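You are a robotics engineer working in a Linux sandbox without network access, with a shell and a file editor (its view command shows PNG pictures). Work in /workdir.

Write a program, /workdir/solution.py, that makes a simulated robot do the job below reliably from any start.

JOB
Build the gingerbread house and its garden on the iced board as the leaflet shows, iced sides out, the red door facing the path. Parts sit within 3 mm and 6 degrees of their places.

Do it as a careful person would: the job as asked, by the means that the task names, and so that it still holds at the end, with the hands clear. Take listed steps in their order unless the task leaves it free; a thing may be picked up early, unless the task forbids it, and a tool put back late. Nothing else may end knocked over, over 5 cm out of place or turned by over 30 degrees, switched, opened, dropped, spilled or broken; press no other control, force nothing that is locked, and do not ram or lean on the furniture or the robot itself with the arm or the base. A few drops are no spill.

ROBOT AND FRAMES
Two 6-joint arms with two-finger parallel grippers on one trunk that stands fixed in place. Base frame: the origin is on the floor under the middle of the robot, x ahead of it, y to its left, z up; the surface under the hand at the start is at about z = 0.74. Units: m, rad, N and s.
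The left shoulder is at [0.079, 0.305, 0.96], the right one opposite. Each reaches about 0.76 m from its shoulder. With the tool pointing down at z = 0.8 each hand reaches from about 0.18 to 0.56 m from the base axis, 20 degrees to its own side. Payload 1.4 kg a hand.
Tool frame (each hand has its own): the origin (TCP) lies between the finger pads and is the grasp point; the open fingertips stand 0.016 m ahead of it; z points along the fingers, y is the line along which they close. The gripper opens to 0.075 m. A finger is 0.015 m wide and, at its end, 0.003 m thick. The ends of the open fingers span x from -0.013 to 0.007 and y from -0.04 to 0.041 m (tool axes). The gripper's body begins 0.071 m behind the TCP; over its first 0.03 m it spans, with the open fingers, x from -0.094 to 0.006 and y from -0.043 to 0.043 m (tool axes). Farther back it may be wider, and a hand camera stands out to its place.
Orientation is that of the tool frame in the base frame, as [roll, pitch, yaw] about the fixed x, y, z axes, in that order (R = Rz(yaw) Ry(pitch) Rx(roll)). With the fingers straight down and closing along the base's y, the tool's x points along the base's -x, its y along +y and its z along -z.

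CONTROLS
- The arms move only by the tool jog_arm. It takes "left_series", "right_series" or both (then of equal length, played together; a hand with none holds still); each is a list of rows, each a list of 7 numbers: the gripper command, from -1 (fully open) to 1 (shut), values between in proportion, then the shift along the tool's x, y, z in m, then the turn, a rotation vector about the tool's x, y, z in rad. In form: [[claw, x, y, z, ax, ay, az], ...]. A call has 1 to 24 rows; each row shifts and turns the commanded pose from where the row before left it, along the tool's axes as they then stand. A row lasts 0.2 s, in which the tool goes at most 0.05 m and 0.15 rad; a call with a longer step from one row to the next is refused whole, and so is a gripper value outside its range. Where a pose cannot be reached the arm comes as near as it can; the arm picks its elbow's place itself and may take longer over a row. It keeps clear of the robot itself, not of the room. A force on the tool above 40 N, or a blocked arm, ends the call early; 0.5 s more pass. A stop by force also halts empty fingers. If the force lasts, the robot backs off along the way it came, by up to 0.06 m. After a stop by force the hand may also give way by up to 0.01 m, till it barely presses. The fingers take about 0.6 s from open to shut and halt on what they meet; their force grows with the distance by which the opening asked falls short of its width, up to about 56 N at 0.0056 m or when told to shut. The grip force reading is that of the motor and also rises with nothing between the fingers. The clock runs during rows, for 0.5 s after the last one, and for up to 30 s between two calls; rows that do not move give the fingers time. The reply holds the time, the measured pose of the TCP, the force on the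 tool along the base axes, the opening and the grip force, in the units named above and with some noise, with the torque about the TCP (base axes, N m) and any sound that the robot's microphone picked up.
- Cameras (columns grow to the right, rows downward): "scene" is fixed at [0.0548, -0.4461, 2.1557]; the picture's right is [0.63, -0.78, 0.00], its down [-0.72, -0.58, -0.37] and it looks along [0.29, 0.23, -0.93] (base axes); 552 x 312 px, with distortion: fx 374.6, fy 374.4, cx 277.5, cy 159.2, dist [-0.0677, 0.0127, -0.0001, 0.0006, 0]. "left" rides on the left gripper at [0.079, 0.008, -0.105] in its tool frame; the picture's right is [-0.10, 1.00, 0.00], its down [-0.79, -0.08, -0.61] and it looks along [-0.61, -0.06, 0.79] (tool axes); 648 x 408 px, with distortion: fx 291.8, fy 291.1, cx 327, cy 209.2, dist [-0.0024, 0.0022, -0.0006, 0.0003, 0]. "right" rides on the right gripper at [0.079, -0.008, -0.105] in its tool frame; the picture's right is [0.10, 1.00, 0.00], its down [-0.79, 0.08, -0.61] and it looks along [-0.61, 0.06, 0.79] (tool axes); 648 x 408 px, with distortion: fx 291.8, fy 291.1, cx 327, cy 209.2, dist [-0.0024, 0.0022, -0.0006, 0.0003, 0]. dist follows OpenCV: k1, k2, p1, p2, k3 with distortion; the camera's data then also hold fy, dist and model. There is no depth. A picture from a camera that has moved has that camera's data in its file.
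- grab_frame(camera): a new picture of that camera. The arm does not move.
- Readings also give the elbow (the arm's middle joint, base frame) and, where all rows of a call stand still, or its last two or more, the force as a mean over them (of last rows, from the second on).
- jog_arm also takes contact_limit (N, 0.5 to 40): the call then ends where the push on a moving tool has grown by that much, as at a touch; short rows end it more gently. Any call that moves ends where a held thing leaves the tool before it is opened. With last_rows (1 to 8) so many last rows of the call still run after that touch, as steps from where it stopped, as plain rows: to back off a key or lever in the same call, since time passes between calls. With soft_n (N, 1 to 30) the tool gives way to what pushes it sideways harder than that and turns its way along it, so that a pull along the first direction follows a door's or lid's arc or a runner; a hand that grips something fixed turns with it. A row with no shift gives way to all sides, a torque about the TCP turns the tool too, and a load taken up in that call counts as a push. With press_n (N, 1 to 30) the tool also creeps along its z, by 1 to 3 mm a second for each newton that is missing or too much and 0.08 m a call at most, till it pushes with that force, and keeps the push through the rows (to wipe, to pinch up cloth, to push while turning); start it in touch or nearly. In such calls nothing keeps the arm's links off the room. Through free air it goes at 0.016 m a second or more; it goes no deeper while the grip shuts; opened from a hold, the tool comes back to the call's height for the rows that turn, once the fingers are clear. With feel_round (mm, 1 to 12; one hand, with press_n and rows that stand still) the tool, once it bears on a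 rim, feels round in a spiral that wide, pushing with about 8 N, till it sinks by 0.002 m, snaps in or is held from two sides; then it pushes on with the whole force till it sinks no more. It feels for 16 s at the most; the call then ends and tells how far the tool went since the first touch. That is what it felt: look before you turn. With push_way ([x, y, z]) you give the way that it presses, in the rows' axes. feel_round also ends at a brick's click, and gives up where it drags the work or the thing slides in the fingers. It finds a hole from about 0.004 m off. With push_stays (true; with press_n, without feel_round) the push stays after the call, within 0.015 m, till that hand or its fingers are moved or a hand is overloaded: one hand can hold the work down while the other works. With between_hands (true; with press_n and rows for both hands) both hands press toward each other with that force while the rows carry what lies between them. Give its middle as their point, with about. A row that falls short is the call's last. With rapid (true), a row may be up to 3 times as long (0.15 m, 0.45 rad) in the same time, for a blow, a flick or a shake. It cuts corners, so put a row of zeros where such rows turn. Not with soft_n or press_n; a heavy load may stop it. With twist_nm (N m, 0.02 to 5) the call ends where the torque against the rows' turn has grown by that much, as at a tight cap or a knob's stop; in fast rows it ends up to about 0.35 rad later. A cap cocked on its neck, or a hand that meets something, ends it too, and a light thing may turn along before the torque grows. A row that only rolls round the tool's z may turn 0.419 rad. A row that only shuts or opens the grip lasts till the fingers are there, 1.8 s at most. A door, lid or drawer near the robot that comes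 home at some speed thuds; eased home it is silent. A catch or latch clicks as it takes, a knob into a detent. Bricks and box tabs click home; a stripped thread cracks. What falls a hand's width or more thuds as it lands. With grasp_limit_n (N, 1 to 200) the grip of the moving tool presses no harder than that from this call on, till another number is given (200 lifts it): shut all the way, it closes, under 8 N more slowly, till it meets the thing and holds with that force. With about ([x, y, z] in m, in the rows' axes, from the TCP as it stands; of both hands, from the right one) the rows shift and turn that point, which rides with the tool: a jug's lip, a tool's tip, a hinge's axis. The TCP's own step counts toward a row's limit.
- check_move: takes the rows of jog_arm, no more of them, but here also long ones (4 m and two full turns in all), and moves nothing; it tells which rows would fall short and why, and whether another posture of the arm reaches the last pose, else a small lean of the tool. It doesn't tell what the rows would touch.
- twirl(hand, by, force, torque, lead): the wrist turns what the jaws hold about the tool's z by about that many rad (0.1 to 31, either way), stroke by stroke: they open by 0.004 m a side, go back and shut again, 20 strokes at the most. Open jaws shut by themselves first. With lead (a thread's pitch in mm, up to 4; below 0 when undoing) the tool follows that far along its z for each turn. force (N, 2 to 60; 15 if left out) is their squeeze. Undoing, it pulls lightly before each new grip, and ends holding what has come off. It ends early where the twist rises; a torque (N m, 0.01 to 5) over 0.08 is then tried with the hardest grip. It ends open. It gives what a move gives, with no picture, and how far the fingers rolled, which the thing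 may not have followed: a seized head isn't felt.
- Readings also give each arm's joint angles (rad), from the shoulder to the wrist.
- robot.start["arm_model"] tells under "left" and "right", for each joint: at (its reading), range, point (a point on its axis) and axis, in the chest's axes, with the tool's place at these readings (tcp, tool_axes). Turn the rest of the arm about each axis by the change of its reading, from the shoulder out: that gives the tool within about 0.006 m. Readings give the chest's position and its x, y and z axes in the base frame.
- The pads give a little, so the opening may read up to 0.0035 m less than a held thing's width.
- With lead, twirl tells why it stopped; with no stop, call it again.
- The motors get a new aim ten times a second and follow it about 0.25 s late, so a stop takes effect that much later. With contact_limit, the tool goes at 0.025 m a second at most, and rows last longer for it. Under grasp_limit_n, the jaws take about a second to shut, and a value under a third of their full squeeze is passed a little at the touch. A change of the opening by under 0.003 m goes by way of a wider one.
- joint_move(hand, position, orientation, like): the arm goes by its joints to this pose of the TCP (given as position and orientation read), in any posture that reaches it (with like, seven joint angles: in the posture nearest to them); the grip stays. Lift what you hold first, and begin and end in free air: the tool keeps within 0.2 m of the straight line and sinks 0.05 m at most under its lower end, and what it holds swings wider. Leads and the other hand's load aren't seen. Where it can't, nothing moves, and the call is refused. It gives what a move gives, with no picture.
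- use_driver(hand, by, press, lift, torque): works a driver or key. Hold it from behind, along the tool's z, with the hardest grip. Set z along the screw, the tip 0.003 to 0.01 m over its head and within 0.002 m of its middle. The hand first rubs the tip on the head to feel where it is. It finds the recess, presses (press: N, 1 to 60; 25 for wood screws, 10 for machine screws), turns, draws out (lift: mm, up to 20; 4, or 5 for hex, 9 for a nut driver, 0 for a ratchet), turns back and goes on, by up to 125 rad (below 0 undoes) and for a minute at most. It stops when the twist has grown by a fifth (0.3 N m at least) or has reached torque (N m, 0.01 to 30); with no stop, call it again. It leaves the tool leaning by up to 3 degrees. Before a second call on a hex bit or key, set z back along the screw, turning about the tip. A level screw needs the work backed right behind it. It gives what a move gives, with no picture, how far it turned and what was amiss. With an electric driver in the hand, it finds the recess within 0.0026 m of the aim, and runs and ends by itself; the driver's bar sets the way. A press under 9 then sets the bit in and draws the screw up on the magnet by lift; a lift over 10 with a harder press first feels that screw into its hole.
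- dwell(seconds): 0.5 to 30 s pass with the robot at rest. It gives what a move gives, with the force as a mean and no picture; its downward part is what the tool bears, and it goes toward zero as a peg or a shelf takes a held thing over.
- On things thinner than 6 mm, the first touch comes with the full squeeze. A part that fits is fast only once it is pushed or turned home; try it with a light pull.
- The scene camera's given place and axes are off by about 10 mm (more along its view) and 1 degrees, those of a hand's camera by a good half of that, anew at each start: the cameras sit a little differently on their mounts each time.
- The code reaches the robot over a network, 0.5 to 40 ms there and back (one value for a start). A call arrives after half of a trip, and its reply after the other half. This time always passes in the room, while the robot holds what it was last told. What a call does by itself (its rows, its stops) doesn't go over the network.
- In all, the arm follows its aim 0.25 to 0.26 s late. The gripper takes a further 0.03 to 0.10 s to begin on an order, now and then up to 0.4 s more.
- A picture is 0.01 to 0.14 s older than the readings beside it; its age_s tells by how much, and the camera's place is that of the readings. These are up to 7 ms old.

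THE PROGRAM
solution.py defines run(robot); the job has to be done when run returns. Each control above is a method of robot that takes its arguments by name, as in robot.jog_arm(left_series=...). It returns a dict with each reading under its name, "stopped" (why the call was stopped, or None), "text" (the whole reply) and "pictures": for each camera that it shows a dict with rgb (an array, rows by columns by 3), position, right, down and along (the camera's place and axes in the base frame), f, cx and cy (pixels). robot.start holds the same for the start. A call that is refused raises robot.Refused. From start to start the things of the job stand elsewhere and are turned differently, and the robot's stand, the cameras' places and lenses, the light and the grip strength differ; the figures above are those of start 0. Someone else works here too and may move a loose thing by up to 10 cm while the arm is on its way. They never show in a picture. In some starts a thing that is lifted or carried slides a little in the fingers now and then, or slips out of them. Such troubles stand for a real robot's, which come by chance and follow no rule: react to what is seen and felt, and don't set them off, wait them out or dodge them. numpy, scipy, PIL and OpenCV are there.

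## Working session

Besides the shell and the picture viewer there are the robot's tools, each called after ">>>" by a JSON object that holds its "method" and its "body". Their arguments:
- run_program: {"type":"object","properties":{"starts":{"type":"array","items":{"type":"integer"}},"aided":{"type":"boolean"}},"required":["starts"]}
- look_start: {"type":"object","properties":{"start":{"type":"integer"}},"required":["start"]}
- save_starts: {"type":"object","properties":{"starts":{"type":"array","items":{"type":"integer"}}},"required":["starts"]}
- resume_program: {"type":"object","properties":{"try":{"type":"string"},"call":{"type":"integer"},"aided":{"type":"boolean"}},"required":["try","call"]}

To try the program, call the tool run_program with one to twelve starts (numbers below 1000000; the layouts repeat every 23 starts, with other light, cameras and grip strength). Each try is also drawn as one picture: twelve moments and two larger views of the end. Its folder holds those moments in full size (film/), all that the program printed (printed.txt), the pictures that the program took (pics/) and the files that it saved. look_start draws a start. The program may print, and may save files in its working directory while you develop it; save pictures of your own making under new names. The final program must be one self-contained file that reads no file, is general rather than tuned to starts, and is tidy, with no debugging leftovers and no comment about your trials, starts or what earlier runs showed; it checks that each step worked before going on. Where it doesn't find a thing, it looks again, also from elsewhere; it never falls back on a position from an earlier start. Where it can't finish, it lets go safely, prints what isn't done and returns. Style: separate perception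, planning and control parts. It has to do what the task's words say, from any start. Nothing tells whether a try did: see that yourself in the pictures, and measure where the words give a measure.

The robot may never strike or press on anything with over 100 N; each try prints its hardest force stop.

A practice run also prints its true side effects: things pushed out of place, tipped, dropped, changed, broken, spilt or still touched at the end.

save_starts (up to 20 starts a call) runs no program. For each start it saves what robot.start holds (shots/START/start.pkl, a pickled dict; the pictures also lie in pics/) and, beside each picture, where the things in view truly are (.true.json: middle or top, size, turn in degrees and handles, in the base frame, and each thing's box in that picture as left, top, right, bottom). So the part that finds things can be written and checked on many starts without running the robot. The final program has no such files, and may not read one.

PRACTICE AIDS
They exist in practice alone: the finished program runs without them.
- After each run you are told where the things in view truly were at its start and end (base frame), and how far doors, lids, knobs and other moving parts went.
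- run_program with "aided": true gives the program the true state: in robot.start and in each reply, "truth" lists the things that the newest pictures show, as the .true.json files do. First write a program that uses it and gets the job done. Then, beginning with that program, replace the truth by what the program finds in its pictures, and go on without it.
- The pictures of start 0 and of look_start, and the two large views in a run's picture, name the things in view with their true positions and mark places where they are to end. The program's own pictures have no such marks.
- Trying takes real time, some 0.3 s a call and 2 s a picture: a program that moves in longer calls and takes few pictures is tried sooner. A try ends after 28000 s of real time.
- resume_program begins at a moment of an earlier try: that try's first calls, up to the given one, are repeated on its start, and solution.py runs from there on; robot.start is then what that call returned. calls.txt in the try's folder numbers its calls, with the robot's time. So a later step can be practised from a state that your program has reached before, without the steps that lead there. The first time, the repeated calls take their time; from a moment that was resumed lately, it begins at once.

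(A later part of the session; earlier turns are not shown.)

```bash
cd /workdir && cat src/80_task.py
```

```text
# ============================================================================
# The task
# ============================================================================

PADS = np.array([(0, 0, 0.012), (0.007, 0, -0.02), (-0.03, 0, -0.02)])
NUDGED = np.array([0.002, 0.002, 0, 0, 0, 0.01])
SHIFTED = 0.008  # a thing that is found this far off calls for a new plan
SETBACK = 2.5    # and so does a step that turns out this much costlier


class Builder:
    def __init__(self, robot):
        self.start = robot.start
        self.world = World(robot.start)
        self.eyes = Eyes(robot, self.world)
        self.planner = Planner(self.world)
        self.drives = {arm: Drive(robot, self.world, arm) for arm in self.world.arms}
        self.poor_posts = []

    # Getting about

    def go(self, arm, posture):
        """Take the arm to a posture; the other one makes way if it must."""
        world, other = self.world, self.world.other(arm)
        in_the_way = arm.boxes(posture).gap(other.boxes()) < 0.02 and not other.held
        path = None if in_the_way else find_path(world, arm, posture)
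        if path is None and np.abs(other.joints - REST).max() > 0.1:
            aside = find_path(world, other, REST)
            if aside is not None:
                self.drives[other].travel(aside)
            path = find_path(world, arm, posture)
        if path is None:
            raise Stuck("no free way for the %s arm" % arm.name)
        self.drives[arm].travel(path)

    def tour(self, spot, distance, arms=None):
        """Yield one view of a spot after another, each from somewhere else."""
        world = self.world
        for arm in arms or sorted(world.arms, key=lambda arm: -arm.side * spot[1]):
            for posture in overviews(world, arm, spot, distance) if arm.held is None else ():
                with contextlib.suppress(Stuck):
                    self.go(arm, posture)
                    if arm.opening < 0.06:
                        self.drives[arm].jaws(FULL_OPENING)
                    yield self.eyes.view(arm)

    # Finding things

    def survey(self):
        """Find the board, the racks and the leaflet, and learn how the arms err."""
        world, eyes = self.world, self.eyes
        overhead = View(self.start["pictures"]["scene"], world.overhead, [])
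        for body in [world.board] + world.racks + [world.leaflet]:
            eyes.find(overhead, body)
        for arm in world.arms:
            eyes.calibrate(arm, arm.sight)
        for arm in world.arms[::-1]:
            self.locate(world.board, [arm])
            for rack in world.racks:
                if rack in world.unknown or rack.pose[1, 3] * arm.side > 0:
                    self.locate(rack)
            self.go(arm, REST)
        if world.leaflet in world.unknown:
            eyes.find(eyes.view(), world.leaflet)

    def locate(self, body, arms=None):
        """Measure the board or a rack with a hand's camera; if it is not there, search for it."""
        world, eyes, members = self.world, self.eyes, self.world.on(body)
        if body not in world.unknown:
            for view in itertools.islice(self.tour(body.middle, 0.3, arms), 2):
                if eyes.match([view], members, members, ROUGH, 0.6, 80) or eyes.find(view, body):
                    return
        for arm in world.arms:
            self.go(arm, REST)
        spots = [(0.5, y, TABLE_Z) for y in (0, 0.33, -0.33)]
        if eyes.find(eyes.view(), body):
            spots.insert(0, body.middle)
        for spot in spots:
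            for view in itertools.islice(self.tour(np.array(spot), 0.33), 2):
                if eyes.find(view, body):
                    return
        raise Stuck("the %s is nowhere to be seen" % body.name)

    def search(self, piece):
        """Find a piece that has fallen or been moved."""
        world, eyes = self.world, self.eyes
        below = np.r_[piece.middle[:2], TABLE_Z]
        for spot in [below] + [np.array((0.45, y, TABLE_Z)) for y in (0, 0.33, -0.33)]:
            for view in itertools.islice(self.tour(spot, 0.28), 3):
                standing_ = [body for body in world.things() if body is not world.leaflet]
                eyes.match([view], standing_, standing_, NORMAL)
                if eyes.find_stray([view], piece):
                    return
        raise Stuck("the %s is nowhere to be seen" % piece.name)

    def sees(self, arm, piece, stages, share=0.5):
        """Measure a piece that is to be taken, along with what it stands on."""
        world, support = self.world, piece.parent
        members = world.on(support) if support else [piece]
        if support in world.racks:
            world.belief.loosen(support, NUDGED)
        return self.eyes.match([self.eyes.view(arm)], members, members, stages, share)

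    def watch(self, arm, others, tools):
        """Post the free hand where it sees the arm's piece at the last of these tool poses."""
        world, piece, watcher = self.world, arm.held, self.world.other(arm)
        keep_out = Boxes.join([arm.boxes()] + [arm.boxes(arm.solve(tool)) for tool in tools])
        with arm.supposed(arm.solve(tools[-1])):
            postures = viewpoint(world, watcher, piece, others, JOINTS[piece.name], keep_out,
                                 0.1 * sharpness(world, arm, piece, others), self.poor_posts)
        for posture in postures[:8]:
            path = find_path(world, watcher, posture)
            if path is not None:
                self.drives[watcher].travel(path)
                if watcher.opening < 0.06:
                    self.drives[watcher].jaws(FULL_OPENING)
                return [arm, watcher]
        return [arm]

    def track(self, piece, cameras, others, stages):
        return self.eyes.track([self.eyes.view(arm) for arm in cameras], piece, others, stages)

    def confirm(self, piece, cameras, others):
        """Make sure how a piece sits in the fingers after it was carried."""
        if not self.track(piece, cameras, others, NORMAL):
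            self.poor_posts.append(cameras[-1].camera.pose[:3, 3])
            raise Stuck("the %s cannot be made out in the fingers" % piece.name)

    # Taking and passing

    def close_in(self, arm, piece, grasp, look):
        """From the stand-off, bring the open fingers round a piece and grip it."""
        drive = self.drives[arm]
        if not look(NORMAL):
            raise Stuck("the %s hand does not see the %s" % (arm.name, piece.name))
        drive.settle(piece.pose @ grasp.poses @ shift(z=-STAND_OFF), PADS, 0.002, 2)
        drive.glide(piece.pose @ grasp.poses @ shift(z=-0.003))
        if look(FINE):
            drive.settle(piece.pose @ grasp.poses, PADS, 0.0012)
            if drive.pinch(grasp.widths):
                return
            drive.jaws(grasp.openings)
        drive.glide(arm.tool.pose @ shift(z=-STAND_OFF))
        raise Stuck("the %s hand missed the %s" % (arm.name, piece.name))

    def hold(self, arm, piece, grasp):
        """The fingers have centred the piece between them."""
        aside = offset(grasp.poses, inverse(piece.pose) @ arm.tool.pose) * (1, 0, 1, 0, 1, 0)
        piece.parent, piece.local = arm.tool, inverse(grasp.poses @ nudge(aside))
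        arm.held, arm.width = piece, float(grasp.widths)
        self.world.belief.doubt(piece, IN_HAND, arm.tool.pose)

    def let_go(self, arm):
        drive, arm.held = self.drives[arm], None
        drive.jaws(opening_to_leave(self.world, arm))
        drive.glide(arm.tool.pose @ shift(z=-STAND_OFF), pace=0.008, free=False)

    def approach(self, arm, piece, grasp):
        """Go to the stand-off by way of a look-out; tell whether the piece still is where it was."""
        world, support, was = self.world, piece.parent, piece.pose
        self.go(arm, look_out(world, arm, was @ grasp.poses @ shift(z=-STAND_OFF), support or piece))
        self.drives[arm].prepare(grasp.openings)
        if not self.sees(arm, piece, NORMAL, 0.62) and support in world.racks:
            self.locate(support)
            self.drives[arm].prepare(grasp.openings)
        if misfit(was, piece.pose, piece.shape.corners) > SHIFTED:
            return False
        self.go(arm, arm.solve(piece.pose @ grasp.poses @ shift(z=-STAND_OFF)))
        return True

    def take(self, arm, piece, grasp):
        drive, way_out = self.drives[arm], self.planner.way_out(piece)
        if self.approach(arm, piece, grasp):
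            self.close_in(arm, piece, grasp, lambda stages: self.sees(arm, piece, stages))
            self.hold(arm, piece, grasp)
            lifted = shifts(way_out) @ arm.tool.pose
            drive.glide(lifted, pace=0.006, free=False)
            drive.settle(lifted, PADS, 0.006, 2)

    def hand_over(self, giver, grasp):
        piece, taker = giver.held, self.world.other(giver)
        fingers = taker.fingers + giver.fingers
        postures = self.planner.meeting(giver, grasp)
        if not postures:
            raise Stuck("the hands cannot meet")
        self.go(giver, postures[0])
        planned = present_grasp(giver)
        self.confirm(piece, self.watch(giver, giver.fingers, [giver.tool.pose])[-1:], fingers)

        def still_fits():
            return (self.planner.passing_cost(giver, present_grasp(giver), grasp)
                    < self.planner.passing_cost(giver, planned, grasp) + SETBACK)

        def look(stages):
            return (self.track(piece, [taker, giver], fingers, stages) or stages is FINE) and still_fits()

        if not still_fits():
            return
        self.drives[taker].prepare(grasp.openings)
        self.go(taker, taker.solve(piece.pose @ grasp.poses @ shift(z=-STAND_OFF - 0.01)))
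        self.close_in(taker, piece, grasp, look)
        self.hold(taker, piece, grasp)
        self.let_go(giver)

    # Putting in place

    def insert(self, arm, place, seat):
        """Bring the held piece over its place and try it lightly, again and again, until it sinks in."""
        world, drive, piece = self.world, self.drives[arm], arm.held
        board, built = world.board, world.on(world.board)

        def tool_at(height, aside=0.0):
            return board.pose @ shifts(place.way * height + aside) @ seat @ inverse(piece.local)

        def misses():
            joints = JOINTS[piece.name]
            return apply(inverse(board.pose) @ piece.pose, joints) - apply(seat, joints)

        def height():
            return (misses() @ place.way).mean()

        def back_out(by):
            drive.glide(shifts(board.pose[:3, :3] @ place.way * 0.004) @ arm.tool.pose,
                        tool_at(height() + by), pace=0.007)

        def cost():
            return self.planner.leaves(arm, place, present_grasp(arm), GRACE)[0][0]

        bearable = cost() + SETBACK
        hovers = np.array([tool_at(place.depth + gap) for gap in (0.04, 0.03, 0.02, 0.012)])
        if misfit(arm.tool.pose, hovers[-1], PADS) > 0.03:
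            hovers = arm.solve(hovers)
            self.go(arm, hovers[np.argmax(np.minimum(margin(hovers), 0.05)
                                          + np.minimum(arm.boxes(hovers).gap(world.obstacles()), 0.005))])
        cameras = self.watch(arm, built, [tool_at(0), tool_at(0) @ shift(z=-STAND_OFF), tool_at(place.mouth)])
        self.confirm(piece, cameras, built)
        if cost() > bearable:
            return
        drive.glide(tool_at(height()), tool_at(place.mouth + HOVER + 0.002), pace=0.006)
        self.track(piece, cameras, built, FINE)
        aside, blocks = np.zeros(3), 0
        while blocks < 24 and cost() <= bearable:
            self.note("hover", misses())
            level = height()
            aim = max(min(level, place.mouth + 0.004) - 0.011, -0.003)
            drive.glide(tool_at(level, aside), tool_at(aim, aside), pace=0.004, free=False)
            self.note("peck", misses())
            if height() < 0.003 or height() > aim + 0.0045 and blocks % 2:
                self.track(piece, cameras, built, FINE)
                self.note("seen", misses())
            if height() < 0.0016 + 0.0001 * min(blocks, 14):
                return self.release(arm, place, seat, cameras)
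            if height() > aim + 0.0045:
                blocks += 1
                aside = np.clip(aside - 0.5 * (misses().mean(axis=0) - place.way * height()), -0.002, 0.002)
                back_out(HOVER)
            else:
                aside = 0 * aside
        back_out(place.depth + 2 * HOVER - height())
        if cost() <= bearable:
            self.poor_posts.append(cameras[-1].camera.pose[:3, 3])
            raise Stuck("the %s does not go in" % place.name)

    def release(self, arm, place, seat, cameras):
        piece = arm.held
        piece.attach(self.world.board)
        place.piece = piece
        self.let_go(arm)
        self.world.belief.doubt(piece, 2 * SEATED)
        self.check([self.eyes.view(camera) for camera in cameras])
        self.note("placed", apply(piece.local, JOINTS[piece.name]) - apply(seat, JOINTS[piece.name]))

    def check(self, views):
        """Measure all that is built, and free each place whose piece is not in it."""
        world = self.world
        fit = self.eyes.fit(views, world.on(world.board), NORMAL)
        count, found = fit.agreement([world.board])
        if count < 80 or found < 0.5:
            return
        fit.accept()
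        for place in world.places:
            if place.piece is not None:
                count, found = fit.agreement([place.piece])
                if count >= 60 and found < 0.33:
                    world.lose(place.piece)
                elif not place.holds(place.piece):
                    place.piece = None

    def note(self, word, misses):
        pass

    # The order of things

    def plan(self, place):
        """The cheapest route for a piece to this place, from where things are now."""
        world, planner = self.world, self.planner
        for arm in world.arms:
            if arm.held:
                return planner.route(arm.held, place, [(arm, present_grasp(arm))])
        placed = [other.piece for other in world.places]
        free = [piece for piece in world.pieces if piece.name == place.kind and piece not in placed]
        free = [piece for piece in free if piece.parent not in world.racks] or free
        return min((planner.route(piece, place, [(arm, planner.takes(arm, piece)) for arm in world.arms])
                    for piece in free), key=lambda route: route.cost)

    def advance(self, place):
        """Do the next thing that brings a piece nearer to this place."""
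        world = self.world
        for body in [world.board] + world.racks + world.pieces:
            if body in world.unknown:
                return self.search(body) if body in world.pieces else self.locate(body)
        route = self.route = self.plan(place)
        if not np.isfinite(route.cost):
            raise Stuck("no way to bring the %s to its place" % place.name)
        arm, grasp = route.holds[0]
        try:
            if arm.held is None:
                self.take(arm, route.piece, grasp)
            elif len(route.holds) > 1:
                grasp = route.holds[1][1]
                self.hand_over(arm, grasp)
            else:
                self.insert(arm, place, self.planner.leaves(arm, place, present_grasp(arm), GRACE)[1][0])
        except Stuck:
            self.planner.shun(route.piece, grasp)
            raise

    def recover(self):
        """After a mishap, settle which hand holds what."""
        world = self.world
        for arm in world.arms:
            self.drives[arm].regain()
            piece, other = arm.held, world.other(arm)
            if piece and arm.squeeze < HOLDING:
                arm.held = None
                if other.held is piece:
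                    piece.attach(other.tool)
                else:
                    world.lose(piece)
        for arm in world.arms:
            if arm.held and arm.held.parent is not arm.tool:
                self.let_go(arm)

    def next_place(self):
        held = [arm.held.name for arm in self.world.arms if arm.held]
        return next((place for place in self.world.places
                     if place.piece is None and (not held or place.kind in held)), None)

    def inspect(self):
        """Look the finished work over from both sides."""
        for arm in self.world.arms:
            for view in itertools.islice(self.tour(self.world.board.middle, 0.28, [arm]), 1):
                self.check([view])
            self.go(arm, REST)

    def build(self):
        mishaps = collections.Counter()
        self.survey()
        for _ in range(150):
            place = self.next_place()
            try:
                if place is not None:
                    self.advance(place)
                else:
                    self.inspect()
                    if self.next_place() is None:
                        return
            except Stuck as mishap:
                print("Trying again: %s." % mishap)
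                mishaps[place] += 1
                self.recover()
                if mishaps[place] > 6:
                    return
```

```bash
cd /workdir && cat src/10_geometry.py src/30_kit.py
```

```text
import collections
import contextlib
import copy
import functools
import heapq
import itertools
import types

import cv2
import numpy as np
from scipy.spatial.transform import Rotation

# ============================================================================
# Geometry
# ============================================================================

MM = 1e-3
DEG = np.pi / 180
TABLE_Z = 0.74


def rot(vector):
    """Rotation matrix of a rotation vector."""
    return cv2.Rodrigues(np.asarray(vector, float))[0]


def rot_vector(matrix):
    return Rotation.from_matrix(matrix).as_rotvec()


def frame(position=(0, 0, 0), rotation=None):
    pose = np.eye(4)
    pose[:3, 3] = position
    if rotation is not None:
        pose[:3, :3] = rotation
    return pose


def shift(x=0.0, y=0.0, z=0.0):
    return frame((x, y, z))


def turn(x=0.0, y=0.0, z=0.0):
    return frame(rotation=rot((x, y, z)))


def shifts(vectors):
    """A stack of poses that only shift."""
    poses = np.tile(np.eye(4), np.shape(vectors)[:-1] + (1, 1))
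    poses[..., :3, 3] = vectors
    return poses


def turns(axis, angles):
    """A stack of poses that only turn, about axis 0, 1 or 2."""
    poses = np.tile(np.eye(4), np.shape(angles) + (1, 1))
    i, j = (axis + 1) % 3, (axis + 2) % 3
    poses[..., i, i] = poses[..., j, j] = np.cos(angles)
    poses[..., j, i] = np.sin(angles)
    poses[..., i, j] = -poses[..., j, i]
    return poses


def inverse(pose):
    return np.linalg.inv(pose)


def apply(pose, points):
    return np.asarray(points) @ pose[:3, :3].T + pose[:3, 3]


def nudge(step):
    """Pose of a six-vector: shift, then rotation vector."""
    return frame(step[:3], rot(step[3:]))


def nudges(steps):
    poses = shifts(steps[:, :3])
    poses[:, :3, :3] = Rotation.from_rotvec(steps[:, 3:]).as_matrix()
    return poses


def offset(a, b):
    """Six-vector that leads from pose a to pose b, in the axes of a."""
    step = inverse(a) @ b
    return np.r_[step[:3, 3], rot_vector(step[:3, :3])]


def between(a, b, count):
    """Poses in even steps from a to b, without a itself."""
    step = offset(a, b)
    return np.array([a @ nudge(step * k / count) for k in range(1, count + 1)])


def orthonormal(matrix):
    u, _, vt = np.linalg.svd(matrix)
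    return u @ vt


def heading(pose):
    return np.arctan2(pose[1, 0], pose[0, 0])


def norm(vector):
    return float(np.linalg.norm(vector))


def misfit(pose, other, spots):
    """How far apart two poses put the same spots, at the most."""
    return np.linalg.norm(apply(pose, spots) - apply(other, spots), axis=-1).max()


class Boxes:
    """Oriented boxes; leading axes of the poses stand for alternatives."""

    def __init__(self, poses, halves):
        self.poses, self.halves = poses, halves

    def at(self, poses):
        return Boxes(np.asarray(poses)[..., None, :, :] @ self.poses, self.halves)

    @staticmethod
    def join(parts):
        return Boxes(np.concatenate([part.poses for part in parts], axis=-3),
                     np.concatenate([part.halves for part in parts]))

    def gap(self, fixed, horizon=0.04):
        """For each alternative, a lower bound on its distance from the fixed boxes."""
        poses = self.poses.reshape(-1, len(self.halves), 4, 4)
        into = inverse(fixed.poses)
        gaps = np.full(len(poses), horizon)
        for first in range(0, len(poses), 200):
            part = poses[first:first + 200]
            centres = (part[..., 3] @ into[:, :3].reshape(-1, 4).T).reshape(part.shape[:2] + (-1, 3))
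            outside = np.maximum(np.abs(centres) - fixed.halves, 0)
            reach = (np.linalg.norm(self.halves, axis=1) + horizon)[:, None]
            case, own, other = np.nonzero(np.einsum("...i,...i", outside, outside) < reach ** 2)
            np.minimum.at(gaps, first + case, separation(
                centres[case, own, other], into[other, :3, :3] @ part[case, own, :3, :3],
                self.halves[own], fixed.halves[other], horizon))
        return gaps.reshape(self.poses.shape[:-3])


def separation(centres, axes, halves, fixed_halves, horizon):
    """Widest gap along any separating axis, between boxes and boxes at the origin."""
    sizes = np.abs(axes)
    gaps = np.maximum(
        np.abs(centres) - fixed_halves - np.einsum("nij,nj->ni", sizes, halves),
        np.abs(np.einsum("nij,ni->nj", axes, centres)) - halves
        - np.einsum("nij,ni->nj", sizes, fixed_halves)).max(axis=1, initial=-1)
    near = gaps < horizon
    axes = axes[near]
    ways = np.cross(np.eye(3)[None, :, None], axes.transpose(0, 2, 1)[:, None]).reshape(-1, 9, 3)
    ways /= np.maximum(np.linalg.norm(ways, axis=2, keepdims=True), 1e-9)
    skew = (np.abs(ways @ centres[near, :, None]) - np.abs(ways) @ fixed_halves[near, :, None]
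            - np.abs(ways @ axes) @ halves[near, :, None])
    skew[np.abs(ways).sum(axis=2) < 0.5] = -1
    gaps[near] = np.maximum(gaps[near], skew[..., 0].max(axis=1, initial=-1))
    return gaps


# ============================================================================
# The kit: its pieces, their places in the racks and on the board
# ============================================================================
# A piece stands in its x-z plane with its iced side towards -y. The board's and
# the racks' frames lie in the middle of their tops, x to the right, y away.

THICK = 6.7
STRIPE = 9.19
TENON = 11.3
APEX = 107.8
SWEET = (2.37, 2.2)
BOARD_Z, RACK_Z = 0.765, 0.758


def slab(shape, x0, z0, x1, z1, lean=0.0):
    shape.block((x0, -THICK / 2, z0), (x1, THICK / 2, z1), lean * DEG)


def gable_shape(door):
    def on_slope(run, rise):
        return (run + rise) * 0.5 ** 0.5, APEX + (rise - run) * 0.5 ** 0.5

    shape = Shape()
    shape.panel(mirrored([
        (25, -TENON), (25, 0), (57.8, 0), (57.8, APEX - 57.8), (47.1, APEX - 47.1), (47.1, 28.8),
        (37.5, 28.8), (37.5, APEX - 37.5), on_slope(37.15, 0), on_slope(37.15, 6), on_slope(35.9, 11.5),
        on_slope(25.3, 11.5), on_slope(24.05, 6), on_slope(24.05, 0), (0, APEX)]))
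    shape.pipe([(-31.4, 69.3), (0, 100.5), (31.4, 69.3)], 1.6, 1.6)
    if door:
        doorway = np.r_[[(13, 3.5)], arc(0, 29.9, 13, None, 0, 180, 9), [(-13, 3.5)]]
        shape.ice(doorway, "red")
        shape.pipe(doorway, 2.1, 1.6)
        shape.pipe(arc(0, 68.35, 9.05, None, 0, 359.9, 13), 3.2, 1.9, "green")
        for k, paint in enumerate(("red", "green", "yellow", "red")):
            for side in (-1, 1):
                shape.sweet(side * 23.5, 10 + 11.9 * k, paint, *SWEET)
        shape.sweet(7.05, 19.3, "yellow", 2, 2.2)
    else:
        shape.ice(arc(0, 48.05, 16.1, count=18), "pane")
        for line in (arc(0, 48.05, 16.1, None, 0, 359.9, 19),
                     [(-16.1, 48.05), (16.1, 48.05)], [(0, 31.95), (0, 64.15)]):
            shape.pipe(line, 2.1, 1.6)
        for k in range(-2, 3):
            shape.sweet(12.1 * k, 13.7, "icing", *SWEET)
    slab(shape, -57.8, 0, 57.8, 28.8)
    slab(shape, -37.5, 28.8, 37.5, APEX - 37.5)
    peak = APEX * 0.5 ** 0.5
    slab(shape, -peak, peak - 53, 53 - peak, peak, 45)
    slab(shape, 24 - peak, peak, 37.2 - peak, peak + 11.5, 45)
    slab(shape, peak - 37.2, peak, peak - 24, peak + 11.5, -45)
    slab(shape, -57.8, 28.8, -47.1, 60)
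    slab(shape, 47.1, 28.8, 57.8, 60)
    slab(shape, -25, -TENON, 25, 0)
    return shape.finish()


def wall_shape():
    shape = Shape()
    shape.panel(mirrored([(35.6, 0), (35.6, 31.5), (44.9, 31.5), (44.9, 0), (55.9, 0), (55.9, 58)]))
    for x in (-16.15, 16.15):
        shape.ice(rectangle(x - 8.9, 18.2, x + 8.9, 37.8), "pane")
        for k in (-1, 0, 1):
            shape.pipe([(x + 8.9 * k, 17.5), (x + 8.9 * k, 38.5)], 2.1, 1.6)
            shape.pipe([(x - 9.6, 28 + 9.8 * k), (x + 9.6, 28 + 9.8 * k)], 2.1, 1.6)
    slab(shape, -55.9, 0, 55.9, 58)
    return shape.finish()


def roof_shape():
    shape = Shape()
    shape.panel(rectangle(-62, 0, 62, 88), [rectangle(35.2 * k, 49.2, 45.3 * k, 65.6) for k in (-1, 1)])
    for z, paint, count in ((79.7, "green", 6), (62.55, "red", 3), (44.5, "yellow", 6),
                            (29.6, "green", 6), (15.2, "red", 6)):
        for x in 19.16 * (np.arange(count) - (count - 1) / 2):
            shape.pipe(arc(x, z, 9.85, 10.0, 180, 360, 7), 1.6, 1.6)
            shape.sweet(x, z - 2.2, paint, *SWEET)
    slab(shape, -62, 0, 62, 88)
    return shape.finish()


def tree_shape(crown, paint, sweets, sweet_paints):
    shape = Shape()
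    height = crown[-1][1]
    shape.panel(mirrored([(8, -TENON), (8, 0)] + crown[:-1] + [(1.45, height)]))
    shape.ice(inset(mirrored(crown[:-1] + [(0, height + 2.4)]), 1.6), paint)
    for (x, z), sweet_paint in zip(sweets, itertools.cycle(sweet_paints)):
        shape.sweet(x, z, sweet_paint, *SWEET)
    for (wide, low), (_, high) in zip(crown[::2], crown[1::2]):
        slab(shape, -wide, low, wide, (low + high) / 2)
        slab(shape, -0.7 * wide, (low + high) / 2, 0.7 * wide, high)
    slab(shape, -8, -TENON, 8, 0)
    return shape.finish()


def fence_shape():
    shape = Shape()
    shape.panel(mirrored([(18, -TENON), (18, 0), (30, 0), (30, 24.6), (22.5, 32.35),
                          (15, 24.6), (7.5, 32.35), (0, 24.6)]))
    for z in (8.7, 19.8):
        shape.pipe([(-27.2, z), (27.2, z)], 1.6, 1.6)
    for k in (-3, -1, 1, 3):
        shape.pipe([(7.55 * k, 3.7), (7.55 * k, 28.5)], 2.1, 1.6)
    slab(shape, -30, 0, 30, 32.4)
    slab(shape, -18, -TENON, 18, 0)
    return shape.finish()


def cane_shape():
    shape = Shape()
    angle = np.r_[0, np.linspace(0, np.pi, 9), np.pi]
    sides = np.c_[np.cos(angle), 0 * angle, -np.sin(angle)]
    hubs = np.c_[np.full(11, 10.06), np.zeros(11), np.r_[-12, np.full(9, 52.1), 50.2]]
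    shape.candy(hubs - 10.06 * sides, sides, 3.85, 16.3)
    shape.block((-3.9, -3.9, -12), (3.9, 3.9, 50))
    shape.block((-3.9, -3.9, 50), (24, 3.9, 66))
    return shape.finish()


def stick_shape():
    shape = Shape()
    shape.candy(np.array([(-60, 0, 0), (60, 0, 0)]), [(0, 0, -1)] * 2, 5.4, 17.2)
    shape.block((-60, -5.4, -5.4), (60, 5.4, 5.4))
    return shape.finish()


def socket(kind, x, y):
    """Outline of the hole that a piece stands in."""
    if kind == "cane":
        return arc(x, y, 4.2, count=14)
    half = {"gable": 25.8, "wall": 56.5, "roof": 62.6, "tree": 8.5, "fence": 18.6}[kind.split()[-1]]
    return rectangle(x - half, y - 3.85, x + half, y + 3.85)


def board_shape():
    shape = Shape()
    shape.box((-137, -122, -25), (137, 122, -13), "slate")
    shape.loft([lying(rectangle(i - 125, i - 110, 125 - i, 110 - i), z)
                for i, z in ((0, -13), (0, -1.55), (1.55, 0))], "snow")
    shape.block((-125, -110, -13), (125, 110, 0))
    for place in leaflet_steps():
        if place.kind not in ("wall", "roof", "stick"):
            shape.face([lying(socket(place.kind, *place.pose[:2, 3] / MM), 0.05)], "hole")
    for k in range(6):
        shape.face([lying(arc(3 * (-1) ** k, -21 - 15.57 * k, 5.8, count=14), 0.4)], "button")
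    return shape.finish()


def rack_shape(name):
    shape, half_length = Shape(), 145 if name == "panel rack" else 120
    shape.box((-half_length, -75, -18), (half_length, 75, 0), "wood")
    for kind, seat in RACKS[name]:
        if kind != "stick":
            shape.face([lying(socket(kind, *seat[:2, 3] / MM), 0.05)], "slot")
    return shape.finish()


def leaflet_shape():
    shape = Shape()
    shape.box((-200, -1, 0), (200, 1, 286), "snow", solid=False)
    shape.block((-210, -5, 0), (210, 40, 296))
    return shape.finish()


def at(x, y, z=0.0, yaw=0.0):
    return shift(x * MM, y * MM, z * MM) @ turn(z=yaw * DEG)


def roof_place(side):
    return at(0, 35.55, APEX, 90 * side) @ turn(x=-45 * DEG) @ at(0, -THICK / 2, -88)


SHAPES = {
    "door gable": gable_shape(True), "window gable": gable_shape(False),
    "wall": wall_shape(), "roof": roof_shape(), "stick": stick_shape(),
    "cane": cane_shape(), "fence": fence_shape(),
    "tall tree": tree_shape(
        [(26.4, 0), (10.3, 29.1), (20.1, 29.1), (6, 54.1), (13.2, 54.1), (0, 78.4)], "green",
        [(0, 60.5), (5.8, 40.8), (-6.7, 36), (0, 23.5), (10.6, 11.6), (-11.9, 9.5)], ("yellow", "red")),
    "small tree": tree_shape(
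        [(20.7, 0), (8.3, 21.4), (15.9, 21.4), (4.9, 40), (10.4, 40), (0, 57.8)], "icing",
        [(0, 45.3), (4.7, 30.9), (-5.4, 27.3), (0, 18.2), (8.5, 9.3), (-9.7, 7.5)], ("blue",))}

JOINTS = {kind: np.array(spots) * MM for kind, spots in {  # where a piece meets the others
    "door gable": [(-25, 0, -TENON), (25, 0, -TENON)], "window gable": [(-25, 0, -TENON), (25, 0, -TENON)],
    "wall": [(-40, 0, 15), (40, 0, 15)], "roof": [(-40, 0, 57), (40, 0, 57)],
    "stick": [(-50, 0, 0), (50, 0, 0)], "cane": [(0, 0, -12)], "fence": [(-18, 0, -TENON), (18, 0, -TENON)],
    "tall tree": [(-8, 0, -TENON), (8, 0, -TENON)], "small tree": [(-8, 0, -TENON), (8, 0, -TENON)]}.items()}

RACKS = {
    "panel rack": [
        ("door gable", at(-71.4, 54.2, 0.5)), ("window gable", at(71.4, 54.2, 0.5)),
        ("roof", at(-71.4, 0, -11.5)), ("roof", at(71.4, 0, -11.5)),
        ("wall", at(-71.4, -54.2, -12)), ("wall", at(71.4, -54.2, -12))],
    "garden rack": [
        ("tall tree", at(-77.5, 2.3)), ("small tree", at(-3.5, 2.3)),
        ("fence", at(-79.8, -51.8, 0.5)), ("fence", at(-1.4, -51.8, 0.5)),
        ("cane", at(52.7, -52, -1.3) @ turn(y=0.05)), ("cane", at(62.7, 2, -1.3) @ turn(y=0.05)),
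        ("stick", at(0, 52.4, 13.6))]}


class Place:
    """Where a piece goes on the board, and the straight way by which it gets there."""

    def __init__(self, name, kind, pose, way=(0, 0, 1), depth=TENON, mouth=None):
        self.name, self.kind, self.pose = name, kind, pose
        self.way = np.array(way) / norm(way)
        self.depth = depth * MM  # this far back along its way, the piece is clear of all
        self.mouth = (mouth or depth) * MM  # and from here on it is guided
        self.piece = None

    def poses(self):
        """All poses of the piece that look alike."""
        if self.kind != "stick":
            return self.pose[None]
        return np.array([self.pose @ turn(z=flip) @ turn(x=roll * DEG)
                         for flip in (0, np.pi) for roll in range(0, 360, 15)])

    def distance(self, piece):
        """How far the middle of a piece on the board is from where it belongs."""
        return misfit(piece.local, self.pose, piece.shape.middle)

    def holds(self, piece):
        turned = norm(offset(self.pose, piece.local)[3:])
        if self.kind == "stick":
            turned = np.arccos(min(abs(self.pose[:3, 0] @ piece.local[:3, 0]), 1))
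        return self.distance(piece) < 0.003 and turned < 6 * DEG


def leaflet_steps():
    return [
        Place("back gable", "window gable", at(0, 75.8, 0, 180)),
        Place("front gable", "door gable", at(0, -4.7)),
        Place("left wall", "wall", at(-42.25, 35.55, 0, -90), depth=71, mouth=29.5),
        Place("right wall", "wall", at(42.25, 35.55, 0, 90), depth=71, mouth=29.5),
        Place("left roof", "roof", roof_place(-1), (-1, 0, 1)),
        Place("right roof", "roof", roof_place(1), (1, 0, 1)),
        Place("ridge", "stick", at(0, 35.55, 117, 90), depth=3),
        Place("left cane", "cane", at(-34.25, -54.05, 0, 180)),
        Place("right cane", "cane", at(34.25, -54.05)),
        Place("left tree", "tall tree", at(-88.6, -45)),
        Place("right tree", "small tree", at(88.6, -45)),
        Place("left fence", "fence", at(-58.25, -92.3)),
        Place("right fence", "fence", at(58.25, -92.3))]


def finger_shape(side):
    """A finger in the tool's axes; the inside of its tip lies at y = 0."""
    shape = Shape()
    z = np.array([-44.6, -32.9, -15.1, 13.8])
    front, back = np.full(4, 8.5), np.array([-65.2, -48.4, -33.1, -5.2])
    inner, outer = (z[-1] - z) * 0.057, np.array([20.3, 15.6, 7.9, 2.4])
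    a, b, c, d = (np.c_[x, side * y, z] for x, y in
                  ((front, inner), (front, outer), (back, outer), (back, inner)))
    faces = [np.r_[b, a[::-1]], np.r_[a, d[::-1]], [a[-1], b[-1], c[-1], d[-1]]]
    faces += [[p[i], p[i + 1], q[i + 1], q[i]] for p, q in ((c, b), (d, c)) for i in range(3)]
    for face in faces:
        shape.face([np.array(face)[::side]], "metal")

    def span(x0, x1, y0, y1, z0, z1):
        return (x0, min(side * y0, side * y1), z0), (x1, max(side * y0, side * y1), z1)

    shape.box(*span(-92, 9.5, 1, 26.5, -70, -43.7), "hidden")
    shape.box(*span(-92, 9.5, -33.5, 27.5, -77.5, -69), "hidden", solid=False)
    shape.block(*span(-6, 8.5, 0, 5, 2, 15.5))
    shape.block(*span(-17, 8.5, 1, 8.5, -14, 2))
    shape.block(*span(-32, 8.5, 2, 14, -28, -14))
    shape.block(*span(-48, 8.5, 2, 20, -44, -28))
    shape.block(*span(-15, -1, 0.5, 8, -35, 6.5), 44 * DEG)
    shape.block(*span(-11, 5, 2, 20, -85, -35), 48 * DEG)
    return shape.finish()


def palm_shape():
    """The gripper's body, its motor and its camera."""
    shape = Shape()
    shape.box((-94, -48, -101), (7, 48, -75), "hidden")
    shape.box((-75, -31, -205), (-13, 31, -101), "hidden")
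    shape.box((-13, -14, -135), (68, 14, -105), "hidden")
    shape.box((68, -22, -132), (100, 22, -98), "hidden")
    return shape.finish()


def wake_shape():
    """The room behind a hand: for its wrist however bent, and for drawing back."""
    shape = Shape()
    shape.box((-119, -75, -300), (31, 75, -130), "hidden")
    shape.block((-94, -48, -130), (7, 48, -101))
    shape.block((31, -24, -192), (104, 24, -96))
    return shape.finish()


def hidden_box(low, high):
    shape = Shape()
    shape.box(low, high, "hidden")
    return shape.finish()
```

```bash
cd /workdir && cat src/50_arm.py src/55_world.py src/70_motion.py
```

```text
# ============================================================================
# The arms: kinematics, and where they truly are for what they read
# ============================================================================

SIDES = {"left": 1, "right": -1}
JOINT_LOW = np.array([-2.58, -1.535, 0.035, -1.535, 0.035, -2.059])
JOINT_HIGH = np.array([3.019, 2.059, 3.054, 1.535, 3.106, 2.059])
UPPER_ARM, FOREARM, FOREARM_BEND = 0.264, np.hypot(0.245, 0.06), np.arctan2(0.06, 0.245)
FULL_OPENING = 0.075
PALM, FINGERS = palm_shape(), [finger_shape(1), finger_shape(-1)]
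LINKS = [hidden_box((-35, -40, -35), (35, 40, 299)), hidden_box((-35, -35, 5), (275, 35, 95)),
         hidden_box((-31, -35, -40), (105, 35, 80))]
WAKE = wake_shape()


def link_frames(joints, side):
    """Frames of upper arm, forearm, wrist and tool, from the arm's foot."""
    q = np.moveaxis(np.asarray(joints, float), -1, 0)
    upper = turns(2, -side * q[0]) @ shift(x=0.02) @ turns(1, q[1])
    fore = upper @ shift(z=UPPER_ARM) @ turns(1, q[2] - np.pi / 2)
    wrist = fore @ shift(0.245, 0, 0.06) @ turns(1, q[3])
    tool = (wrist @ shift(x=0.074) @ turns(2, side * (q[4] - np.pi / 2)) @ turns(0, -side * q[5])
            @ (shift(0.1663, 0, -0.044) @ turn(y=np.pi / 2)))
    return upper, fore, wrist, tool


def joint_angles(tools, side):
    """Inverse of link_frames; beyond reach the elbow comes out straight."""
    x, z = tools[..., :3, 0], tools[..., :3, 2]
    wrist = tools[..., :3, 3] - 0.1663 * z - 0.044 * x
    swing = np.arctan2(wrist[..., 1], wrist[..., 0])
    cos, sin = np.cos(swing), np.sin(swing)
    x, z = ((cos * v[..., 0] + sin * v[..., 1], cos * v[..., 1] - sin * v[..., 0], v[..., 2])
            for v in (x, z))
    pitch, yaw = np.arctan2(-z[2], z[0]), np.arcsin(np.clip(z[1], -1, 1))
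    cos, sin = np.cos(pitch), np.sin(pitch)
    out = np.hypot(wrist[..., 0], wrist[..., 1]) - 0.02 - 0.074 * cos
    up = wrist[..., 2] + 0.074 * sin
    bend = np.arccos(np.clip((out ** 2 + up ** 2 - UPPER_ARM ** 2 - FOREARM ** 2)
                             / (2 * UPPER_ARM * FOREARM), -1, 1))
    shoulder = np.arctan2(out, up) - np.arctan2(FOREARM * np.sin(bend),
                                                UPPER_ARM + FOREARM * np.cos(bend))
    elbow = bend + FOREARM_BEND
    roll = np.arctan2(x[1] * np.cos(yaw) - (cos * x[0] - sin * x[2]) * np.sin(yaw),
                      -sin * x[0] - cos * x[2])
    return np.stack([-side * swing, shoulder, elbow, pitch - shoulder - elbow + np.pi / 2,
                     np.pi / 2 + side * yaw, -side * roll], axis=-1)


def margin(joints):
    """How far the joints are from their limits and from singular postures, in rad."""
    limits = np.minimum(joints - JOINT_LOW, JOINT_HIGH - joints).min(axis=-1)
    straight = 0.7 * (joints[..., 2] - FOREARM_BEND - 0.25)
    return np.minimum(np.minimum(limits, straight), 1.3 - np.abs(joints[..., 4] - np.pi / 2))


def finger_frames(opening):
    return [shifts(np.multiply.outer(0.5 * opening, (0, side, 0))) for side in (1, -1)]


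def finger_boxes(tools, opening):
    return Boxes.join([finger.boxes.at(tools @ local) for finger, local in zip(FINGERS, finger_frames(opening))])


def hand_boxes(tools, opening):
    return Boxes.join([PALM.boxes.at(tools), finger_boxes(tools, opening)])


def read_tool(reading, name):
    rotation = Rotation.from_euler("xyz", reading[name + "_orientation"]).as_matrix()
    return frame(reading[name + "_position"], rotation)


def read_camera(picture):
    axes = np.array([picture["right"], picture["down"], picture["along"]], float).T
    return frame(picture["position"], orthonormal(axes))


class Flaws:
    """An arm's errors: the place of its foot, its joints' zeros and their backlash."""

    SIGMA = np.r_[[0.006] * 3, [0.02] * 3, 0.01, 0.025, 0.03, 0.04, 0.04, 0.04, [0.002] * 6]

    def __init__(self):
        self.values = np.r_[np.zeros(12), 0.002, np.zeros(5)]

    def move(self, step):
        self.values = self.values + step


class Arm:
    """One arm's readings, and the estimate of its true tool and camera."""

    BACKLASH = 0.003

    def __init__(self, name, start, belief):
        self.name, self.side, self.belief = name, SIDES[name], belief
        self.foot = shift(0.06, 0.3 * self.side, 0.96)
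        read = read_tool(start, name)
        self.mount = inverse(read) @ read_camera(start["pictures"][name])
        self.joints = self.read_joints(read)
        self.slack_side = np.zeros(6)
        self.flaws = Flaws()
        self.tool = Body(name + " hand", PALM, local=read)
        self.camera = Body(name + " camera", parent=self.tool, local=self.mount)
        self.fingers = [Body(name + " finger", shape, self.tool) for shape in FINGERS]
        self.links = [Body(name + " link", shape) for shape in LINKS]
        self.sight = View(start["pictures"][name], self.camera, [])
        self.held = None
        belief.doubt(self.flaws, Flaws.SIGMA)
        belief.doubt(self.camera, (0.003, 0.003, 0.005, 0.007, 0.007, 0.007))
        belief.doubt(self.tool, np.zeros(6))
        self.follow(read, memory=0.0)
        self.take_reading(start)

    def read_joints(self, read):
        return joint_angles(inverse(self.foot) @ read, self.side)

    def read_pose(self, joints):
        return self.foot @ link_frames(joints, self.side)[-1]

    def frames(self, joints, flaws=None):
        """True frames of the links at these joint readings."""
        flaws = self.flaws.values if flaws is None else flaws
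        foot = self.foot @ nudge(flaws[:6])
        true = joints + flaws[6:12] - flaws[12:] * self.slack_side
        return [foot @ link for link in link_frames(true, self.side)]

    def solve(self, tools):
        """Joint readings at which the tool is truly at these poses."""
        flaws = self.flaws.values
        true = joint_angles(inverse(self.foot @ nudge(flaws[:6])) @ tools, self.side)
        beyond = true[..., 2:3] <= FOREARM_BEND
        return np.where(beyond, true, true - flaws[6:12] + flaws[12:] * self.slack_side)

    def sensitivity(self):
        """The modelled tool pose, and how it changes with each flaw."""
        pose = self.frames(self.joints)[-1]
        others = [self.frames(self.joints, self.flaws.values + 1e-5 * e)[-1] for e in np.eye(18)]
        return pose, np.array([offset(pose, other) for other in others]).T / 1e-5

    def follow(self, read, memory=None):
        """Carry the estimate of the true tool over to a new reading."""
        joints = self.read_joints(read)
        change = joints - self.joints
        if memory is None:
            if np.abs(change).max() < 1e-5:
                return
            memory = np.exp(-np.abs(change).max() / 0.3)
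        old_pose, old = self.sensitivity()
        self.joints = joints
        self.slack_side = np.clip(self.slack_side + change / self.BACKLASH, -1, 1)
        pose, new = self.sensitivity()
        self.tool.local = pose @ nudge(memory * offset(old_pose, self.tool.local))
        by_joint = new[:, 6:12] * np.minimum(0.5 * np.abs(change), 0.0012)
        noise = by_joint @ by_joint.T + np.diag(
            (1 - memory ** 2) * np.repeat((0.001, 0.003), 3) ** 2 + np.repeat((1e-4, 4e-4), 3) ** 2)
        self.belief.predict(self.tool, [self.flaws, self.tool],
                            np.c_[new - memory * old, memory * np.eye(6)], noise)

    def take_reading(self, reading):
        self.follow(read_tool(reading, self.name))
        self.opening = reading[self.name + "_grip_width"]
        self.squeeze = reading[self.name + "_finger_force"]
        for finger, local in zip(self.fingers, finger_frames(self.opening)):
            finger.local = local

    def take_picture(self, picture):
        self.follow(read_camera(picture) @ inverse(self.mount))

    def bodies(self):
        for link, pose in zip(self.links, self.frames(self.joints)):
            link.local = pose
        return [self.tool] + self.fingers + self.links

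    @contextlib.contextmanager
    def supposed(self, joints):
        """For a while, the arm counts as standing at these joint readings."""
        before = self.joints, self.tool.local
        self.joints, self.tool.local = joints, self.frames(joints)[-1]
        try:
            yield
        finally:
            self.joints, self.tool.local = before

    def link_boxes(self, joints):
        return Boxes.join([link.boxes.at(pose) for link, pose in zip(LINKS, self.frames(joints))])

    def boxes(self, joints=None, opening=None, load=True):
        """The room that the arm and its load take at these joint readings."""
        joints = self.joints if joints is None else joints
        tools = self.frames(joints)[-1]
        parts = [self.link_boxes(joints), hand_boxes(tools, self.opening if opening is None else opening)]
        if load and self.held:
            parts.append(self.held.shape.boxes.at(tools @ self.held.local))
        return Boxes.join(parts)


# ============================================================================
# The world: what is believed to be where, and how pictures correct it
# ============================================================================

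FACING = turn(z=-90 * DEG)
FURNITURE = Boxes(np.array([shift(0.6, 0, TABLE_Z - 0.2), shift(0.0, 0, 0.775), shift(0, 0, 1.3)]),
                  np.array([(0.7, 1.2, 0.2), (0.15, 0.42, 0.11), (0.06, 0.06, 0.5)]))
ON_TABLE = np.array([0.05, 0.05, 0.0007, 0.002, 0.002, 0.12])
SEATED = np.array([0.0007, 0.0004, 0.0006, 0.012, 0.006, 0.008])
IN_HAND = np.array([0.002, 0.0008, 0.002, 0.025, 0.04, 0.025])    # in the tool's axes
CREEP = np.array([0.0006, 0.00015, 0.0006, 0.005, 0.02, 0.005])
SLIDE = np.array([0.009, 0.0005, 0.009, 0.02, 0.25, 0.02])
STRAY = np.array([0.005, 0.005, 0.005, 0.1, 0.1, 0.1])
TURNINGS = nudges(np.c_[np.zeros((700, 3)), Rotation.random(700, random_state=1).as_rotvec()])
UNSEEN = Boxes(shift(0.55, 0, 0.78)[None], np.array([(0.3, 0.75, 0.1)]))  # where things not yet found may be


class World:
    def __init__(self, start):
        self.belief = Belief()
        self.arms = [Arm(name, start, self.belief) for name in SIDES]
        self.overhead = Body("scene camera", local=read_camera(start["pictures"]["scene"]))
        self.belief.doubt(self.overhead, (0.008, 0.008, 0.015, 0.015, 0.015, 0.015))
        self.board = Body("board", board_shape(), local=shift(0.5, 0, BOARD_Z) @ FACING)
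        self.leaflet = Body("leaflet", leaflet_shape(),
                            local=shift(0.7, 0, TABLE_Z) @ FACING @ turn(x=-27 * DEG))
        self.racks = [Body(name, rack_shape(name), local=shift(0.5, 0, RACK_Z) @ FACING) for name in RACKS]
        self.pieces = [Body(kind, SHAPES[kind], rack, seat)
                       for rack in self.racks for kind, seat in RACKS[rack.name]]
        self.homes = {piece: (piece.parent, piece.local) for piece in self.pieces}
        self.places = leaflet_steps()
        self.unknown = [self.board, self.leaflet] + self.racks
        for piece in self.pieces:
            self.belief.doubt(piece, SEATED)

    def other(self, arm):
        return self.arms[arm is self.arms[0]]

    def on(self, support):
        """A thing and the pieces that it carries."""
        return [support] + [piece for piece in self.pieces if piece.parent is support]

    def things(self):
        return [body for body in [self.board, self.leaflet] + self.racks + self.pieces
                if not any(body.rides_on(missing) for missing in self.unknown)]

    def bodies(self):
        return self.things() + [body for arm in self.arms for body in arm.bodies()]

    def obstacles(self, without=()):
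        """All that stands on the table."""
        held = [arm.held for arm in self.arms]
        boxes = [body.shape.boxes.at(body.pose) for body in self.things()
                 if body not in held and body not in without]
        return Boxes.join([FURNITURE] + boxes + [UNSEEN] * any(
            body in self.unknown for body in [self.board] + self.racks))

    def lose(self, piece):
        piece.attach(None)
        if piece not in self.unknown:
            self.unknown.append(piece)
        for place in self.places:
            if place.piece is piece:
                place.piece = None


class Eyes:
    """Takes pictures and fits the world to them."""

    def __init__(self, robot, world):
        self.robot, self.world, self.belief = robot, world, world.belief

    def view(self, arm=None):
        name = arm.name if arm else "scene"
        picture = self.robot.grab_frame(camera=name)["pictures"][name]
        if arm:
            arm.take_picture(picture)
        return View(picture, arm.camera if arm else self.world.overhead, self.world.bodies())

    def fit(self, views, wanted, stages):
        return Fit(self.belief, [view.but(bodies=self.world.bodies()) for view in views], wanted, stages)

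    def match(self, views, wanted, judged, stages, share=0.5, edges=25):
        """Fit the wanted bodies; adopt the result if the judged ones agree with the views."""
        fit = self.fit(views, wanted, stages)
        count, found = fit.agreement(judged)
        if count >= edges and found >= share:
            fit.accept()
            return True
        return False

    def surprises(self, views, piece):
        return [Surprise(view.but(bodies=self.world.bodies()), piece) for view in views]

    def choose(self, views, piece, others, guesses, sigma, pivot, beat, share):
        """Adopt the best of the fits that start from these poses of a piece, if it is good."""
        home, covariance, merits = piece.local, self.belief.covariance.copy(), []
        for pose in guesses:
            piece.put(pose)
            self.belief.doubt(piece, sigma, pivot)
            merits.append(self.fit(views, [piece] + others, NORMAL).merit([piece]))
        if max(merits) > beat:
            piece.put(guesses[np.argmax(merits)])
            self.belief.doubt(piece, sigma, pivot)
            if self.match(views, [piece] + others, [piece], NORMAL, share):
                return True
        piece.local, self.belief.covariance = home, covariance
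        return False

    def track(self, views, piece, others, stages):
        """Measure a held piece, which may have slid, along with other bodies; tell whether it was made out."""
        tool = piece.parent
        self.belief.loosen(piece, CREEP, tool.pose)
        plain = self.fit(views, [piece] + others, stages)
        count, found = plain.agreement([piece])
        if found < (0.78 if stages is NORMAL else 0.6):
            slides = nudges(SLIDE * np.random.default_rng(0).standard_normal((2000, 6)))
            guesses = hunt(self.surprises(views, piece), piece.shape,
                           tool.pose @ slides @ piece.local, tool.pose, SLIDE / 4)
            if self.choose(views, piece, others, guesses, IN_HAND, tool.pose,
                           max(plain.merit([piece]), 0) + 0.12 * count + 8, 0.65):
                return True
        if found > 0.3 or others and plain.agreement(others)[1] > 0.6:
            plain.accept()
        return count >= 25 and found >= 0.5

    def calibrate(self, arm, view):
        """Where the hand's camera sits, from the fingers that it sees."""
        return self.match([view], arm.fingers, arm.fingers, NORMAL)

    def find(self, view, body, share=0.45):
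        """Search the table for the board, the leaflet or a rack."""
        world, home = self.world, body.local
        if body not in world.unknown:
            world.unknown.append(body)
        members = world.on(body)
        body.local = frame(home[:3, 3], rot((0, 0, -np.pi / 2 - heading(home))) @ home[:3, :3])
        ground = Ground(view.but(bodies=world.bodies()), 0.005)
        radius = 0.36 if body is world.leaflet else 0.22
        world.unknown.remove(body)
        for likeness, pose in ground.candidates(body, members, radius, np.arange(-60, 61, 7.5) * DEG):
            body.local = pose
            self.belief.doubt(body, (0.05, 0.05, 0.02, 0.05, 0.1, 0.1) if body is world.leaflet else ON_TABLE)
            if likeness > 0.4 and self.match([view], members, members, ROUGH, share, 80):
                return True
        body.local = home
        world.unknown.append(body)
        return False

    def find_stray(self, views, piece):
        """Search the views for a piece that lies or leans somewhere."""
        world, shape, rng = self.world, piece.shape, np.random.default_rng(0)
        surprises = self.surprises(views, piece)
        rack, seat = world.homes[piece]
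        flat = np.concatenate([turns(2, np.arange(0, 360, 10) * DEG) @ turn(x=k * 90 * DEG) for k in (-1, 1)])
        eye, was = views[0].camera.pose[:3, 3], piece.pose
        world.unknown.remove(piece)
        for spot in surprises[0].blobs(shape):
            upward = (eye - spot) / (eye - spot)[2]
            lying_ = spot + 0.004 * upward + rng.normal(0, (0.012, 0.012, 0.003), (50, 1, 3))
            leaning = spot + rng.uniform(0, 0.05, (8, 700, 1)) * upward + rng.normal(0, 0.01, (8, 700, 3))
            guesses = [pose for middles, turnings in ((lying_, flat), (leaning, TURNINGS)) for pose in hunt(
                surprises, shape, (shifts(middles) @ turnings @ shifts(-shape.middle)).reshape(-1, 4, 4),
                shifts(spot), STRAY * 1.5)]
            if self.choose(views, piece, [], guesses + [rack.pose @ seat, was], STRAY, None, 15, 0.5):
                return True
        world.unknown.append(piece)
        return False


# ============================================================================
# Control: moving soft arms with friction in their joints
# ============================================================================

FRICTION = np.array([0.0055, 0.016, 0.009, 0.009, 0.008, 0.008])  # lag of each joint, rad
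HOLDING = 1.6  # the least squeeze, in N, at which the fingers count as holding something
FIRM = 4.4     # and the squeeze that is enough to carry a piece


def in_rows(start, goals):
    """Poses that lead through the goals in steps short enough for a row."""
    poses = [start]
    for goal in goals:
        step = offset(poses[-1], goal)
        poses += list(between(poses[-1], goal, int(max(norm(step[:3]) / 0.045, norm(step[3:]) / 0.14)) + 1))
    return poses[1:]


class Drive:
    """Moves one arm. Joints lag their command by their friction, which it makes up for."""

    def __init__(self, robot, world, arm):
        self.robot, self.world, self.arm = robot, world, arm
        self.command = arm.read_pose(arm.joints)
        self.grip = float(1 - 2 * min(arm.opening / FULL_OPENING, 1))
        self.droop = np.zeros(6)

    def send(self, postures):
        """Command the postures, one a row, and then stand still for a row."""
        poses = in_rows(self.command, self.arm.read_pose(postures)) if len(postures) else []
        poses.append(poses[-1] if poses else self.command)
        while poses:
            poses = self.play(poses[:24]) + poses[24:]

    def play(self, poses):
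        """One call; returns the poses that remain if a merely light hold has ended it early."""
        rows = [[self.grip] + offset(a, b).tolist() for a, b in zip([self.command] + poses, poses)]
        reply = self.robot.jog_arm(**{self.arm.name + "_series": rows})
        for arm in self.world.arms:
            arm.take_reading(reply)
        self.command = self.arm.read_pose(self.arm.joints) if reply["stopped"] else poses[-1]
        if any(arm.held and arm.squeeze < HOLDING for arm in self.world.arms):
            raise Stuck("a piece has slipped out of the fingers")
        if not reply["stopped"]:
            return []
        if "held thing" not in reply["stopped"]:
            raise Stuck("the %s arm was stopped: %s" % (self.arm.name, reply["stopped"]))
        nearest = np.argmin([norm(offset(self.command, pose) * np.repeat((1, 0.2), 3)) for pose in poses])
        return in_rows(self.command, poses[nearest:])

    def regain(self):
        """A stop takes the command back to where the arm is, if the arm was pushed aside."""
        if np.abs(self.lag()).max() > 0.05:
            self.command = self.arm.read_pose(self.arm.joints)

    def lag(self):
        return self.arm.read_joints(self.command) - self.arm.joints - self.droop

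    def learn(self, change):
        """After a free move, what lag is not friction is droop."""
        moved = np.abs(change) > 0.012
        self.droop += 0.25 * moved * (self.lag() - FRICTION * np.sign(change))

    def travel(self, path):
        """Go through postures in the free air, and come gently to rest at the last."""
        line = np.concatenate([joint_line(a, b, 0.09)[1:] for a, b in zip([self.arm.joints] + path, path)])
        change = path[-1] - ([self.arm.joints] + path)[-2]
        last = line[-2] if len(line) > 1 else self.arm.joints
        line = np.r_[line[:-1], last + np.outer((0.6, 0.9, 1.0), line[-1] - last)]
        self.send(line + self.droop + FRICTION * np.clip(change / 0.003, -1, 1))
        self.learn(change)

    def glide(self, *goals, pace=0.012, free=True):
        """Move the true tool straight through poses nearby, by the pace in each row."""
        arm, poses, ways = self.arm, [self.arm.tool.pose], []
        for goal in goals:
            step = offset(poses[-1], goal)
            count = int(max(norm(step[:3]), 0.2 * norm(step[3:])) / pace) + 1
            poses += list(between(poses[-1], goal, count))
            ways += [count] * count
        changes = arm.solve(np.array(poses))
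        ways = np.clip(np.diff(changes, axis=0) * np.array(ways)[:, None] / 0.0015, -1, 1)
        backlash = arm.flaws.values[12:] * np.abs(ways) * (np.sign(ways) - arm.slack_side)
        line = arm.joints + self.droop + changes[1:] - changes[0] + backlash + FRICTION * ways
        before = arm.joints
        self.send(np.r_[[arm.joints + self.droop + 0.8 * FRICTION * ways[0]], line])
        if free and len(goals) == 1:
            self.learn(arm.joints - before)

    def settle(self, goal, spots, tolerance, tries=4):
        """Glide until the given spots, fixed to the tool, are where the goal puts them."""
        for _ in range(tries):
            if misfit(self.arm.tool.pose, goal, spots) < tolerance:
                break
            self.glide(goal)

    def jaws(self, width):
        self.grip = float(np.clip(1 - 2 * width / FULL_OPENING, -1, 1))
        self.send([])

    def prepare(self, width):
        """The jaws step by whole millimetres from where they stand, so they start from shut."""
        self.jaws(0.0)
        self.jaws(width)

    def pinch(self, width):
        """Biscuits shatter under the full squeeze: ask for just a little less than the width."""
        first = int(round(width / MM - 0.6))
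        for aim in range(first, first - 4, -1) if first >= 10 else [first // 2 * 2]:
            self.jaws((aim + 0.4) * MM)
            if self.arm.squeeze > FIRM:
                return True
        return self.arm.squeeze > HOLDING
```

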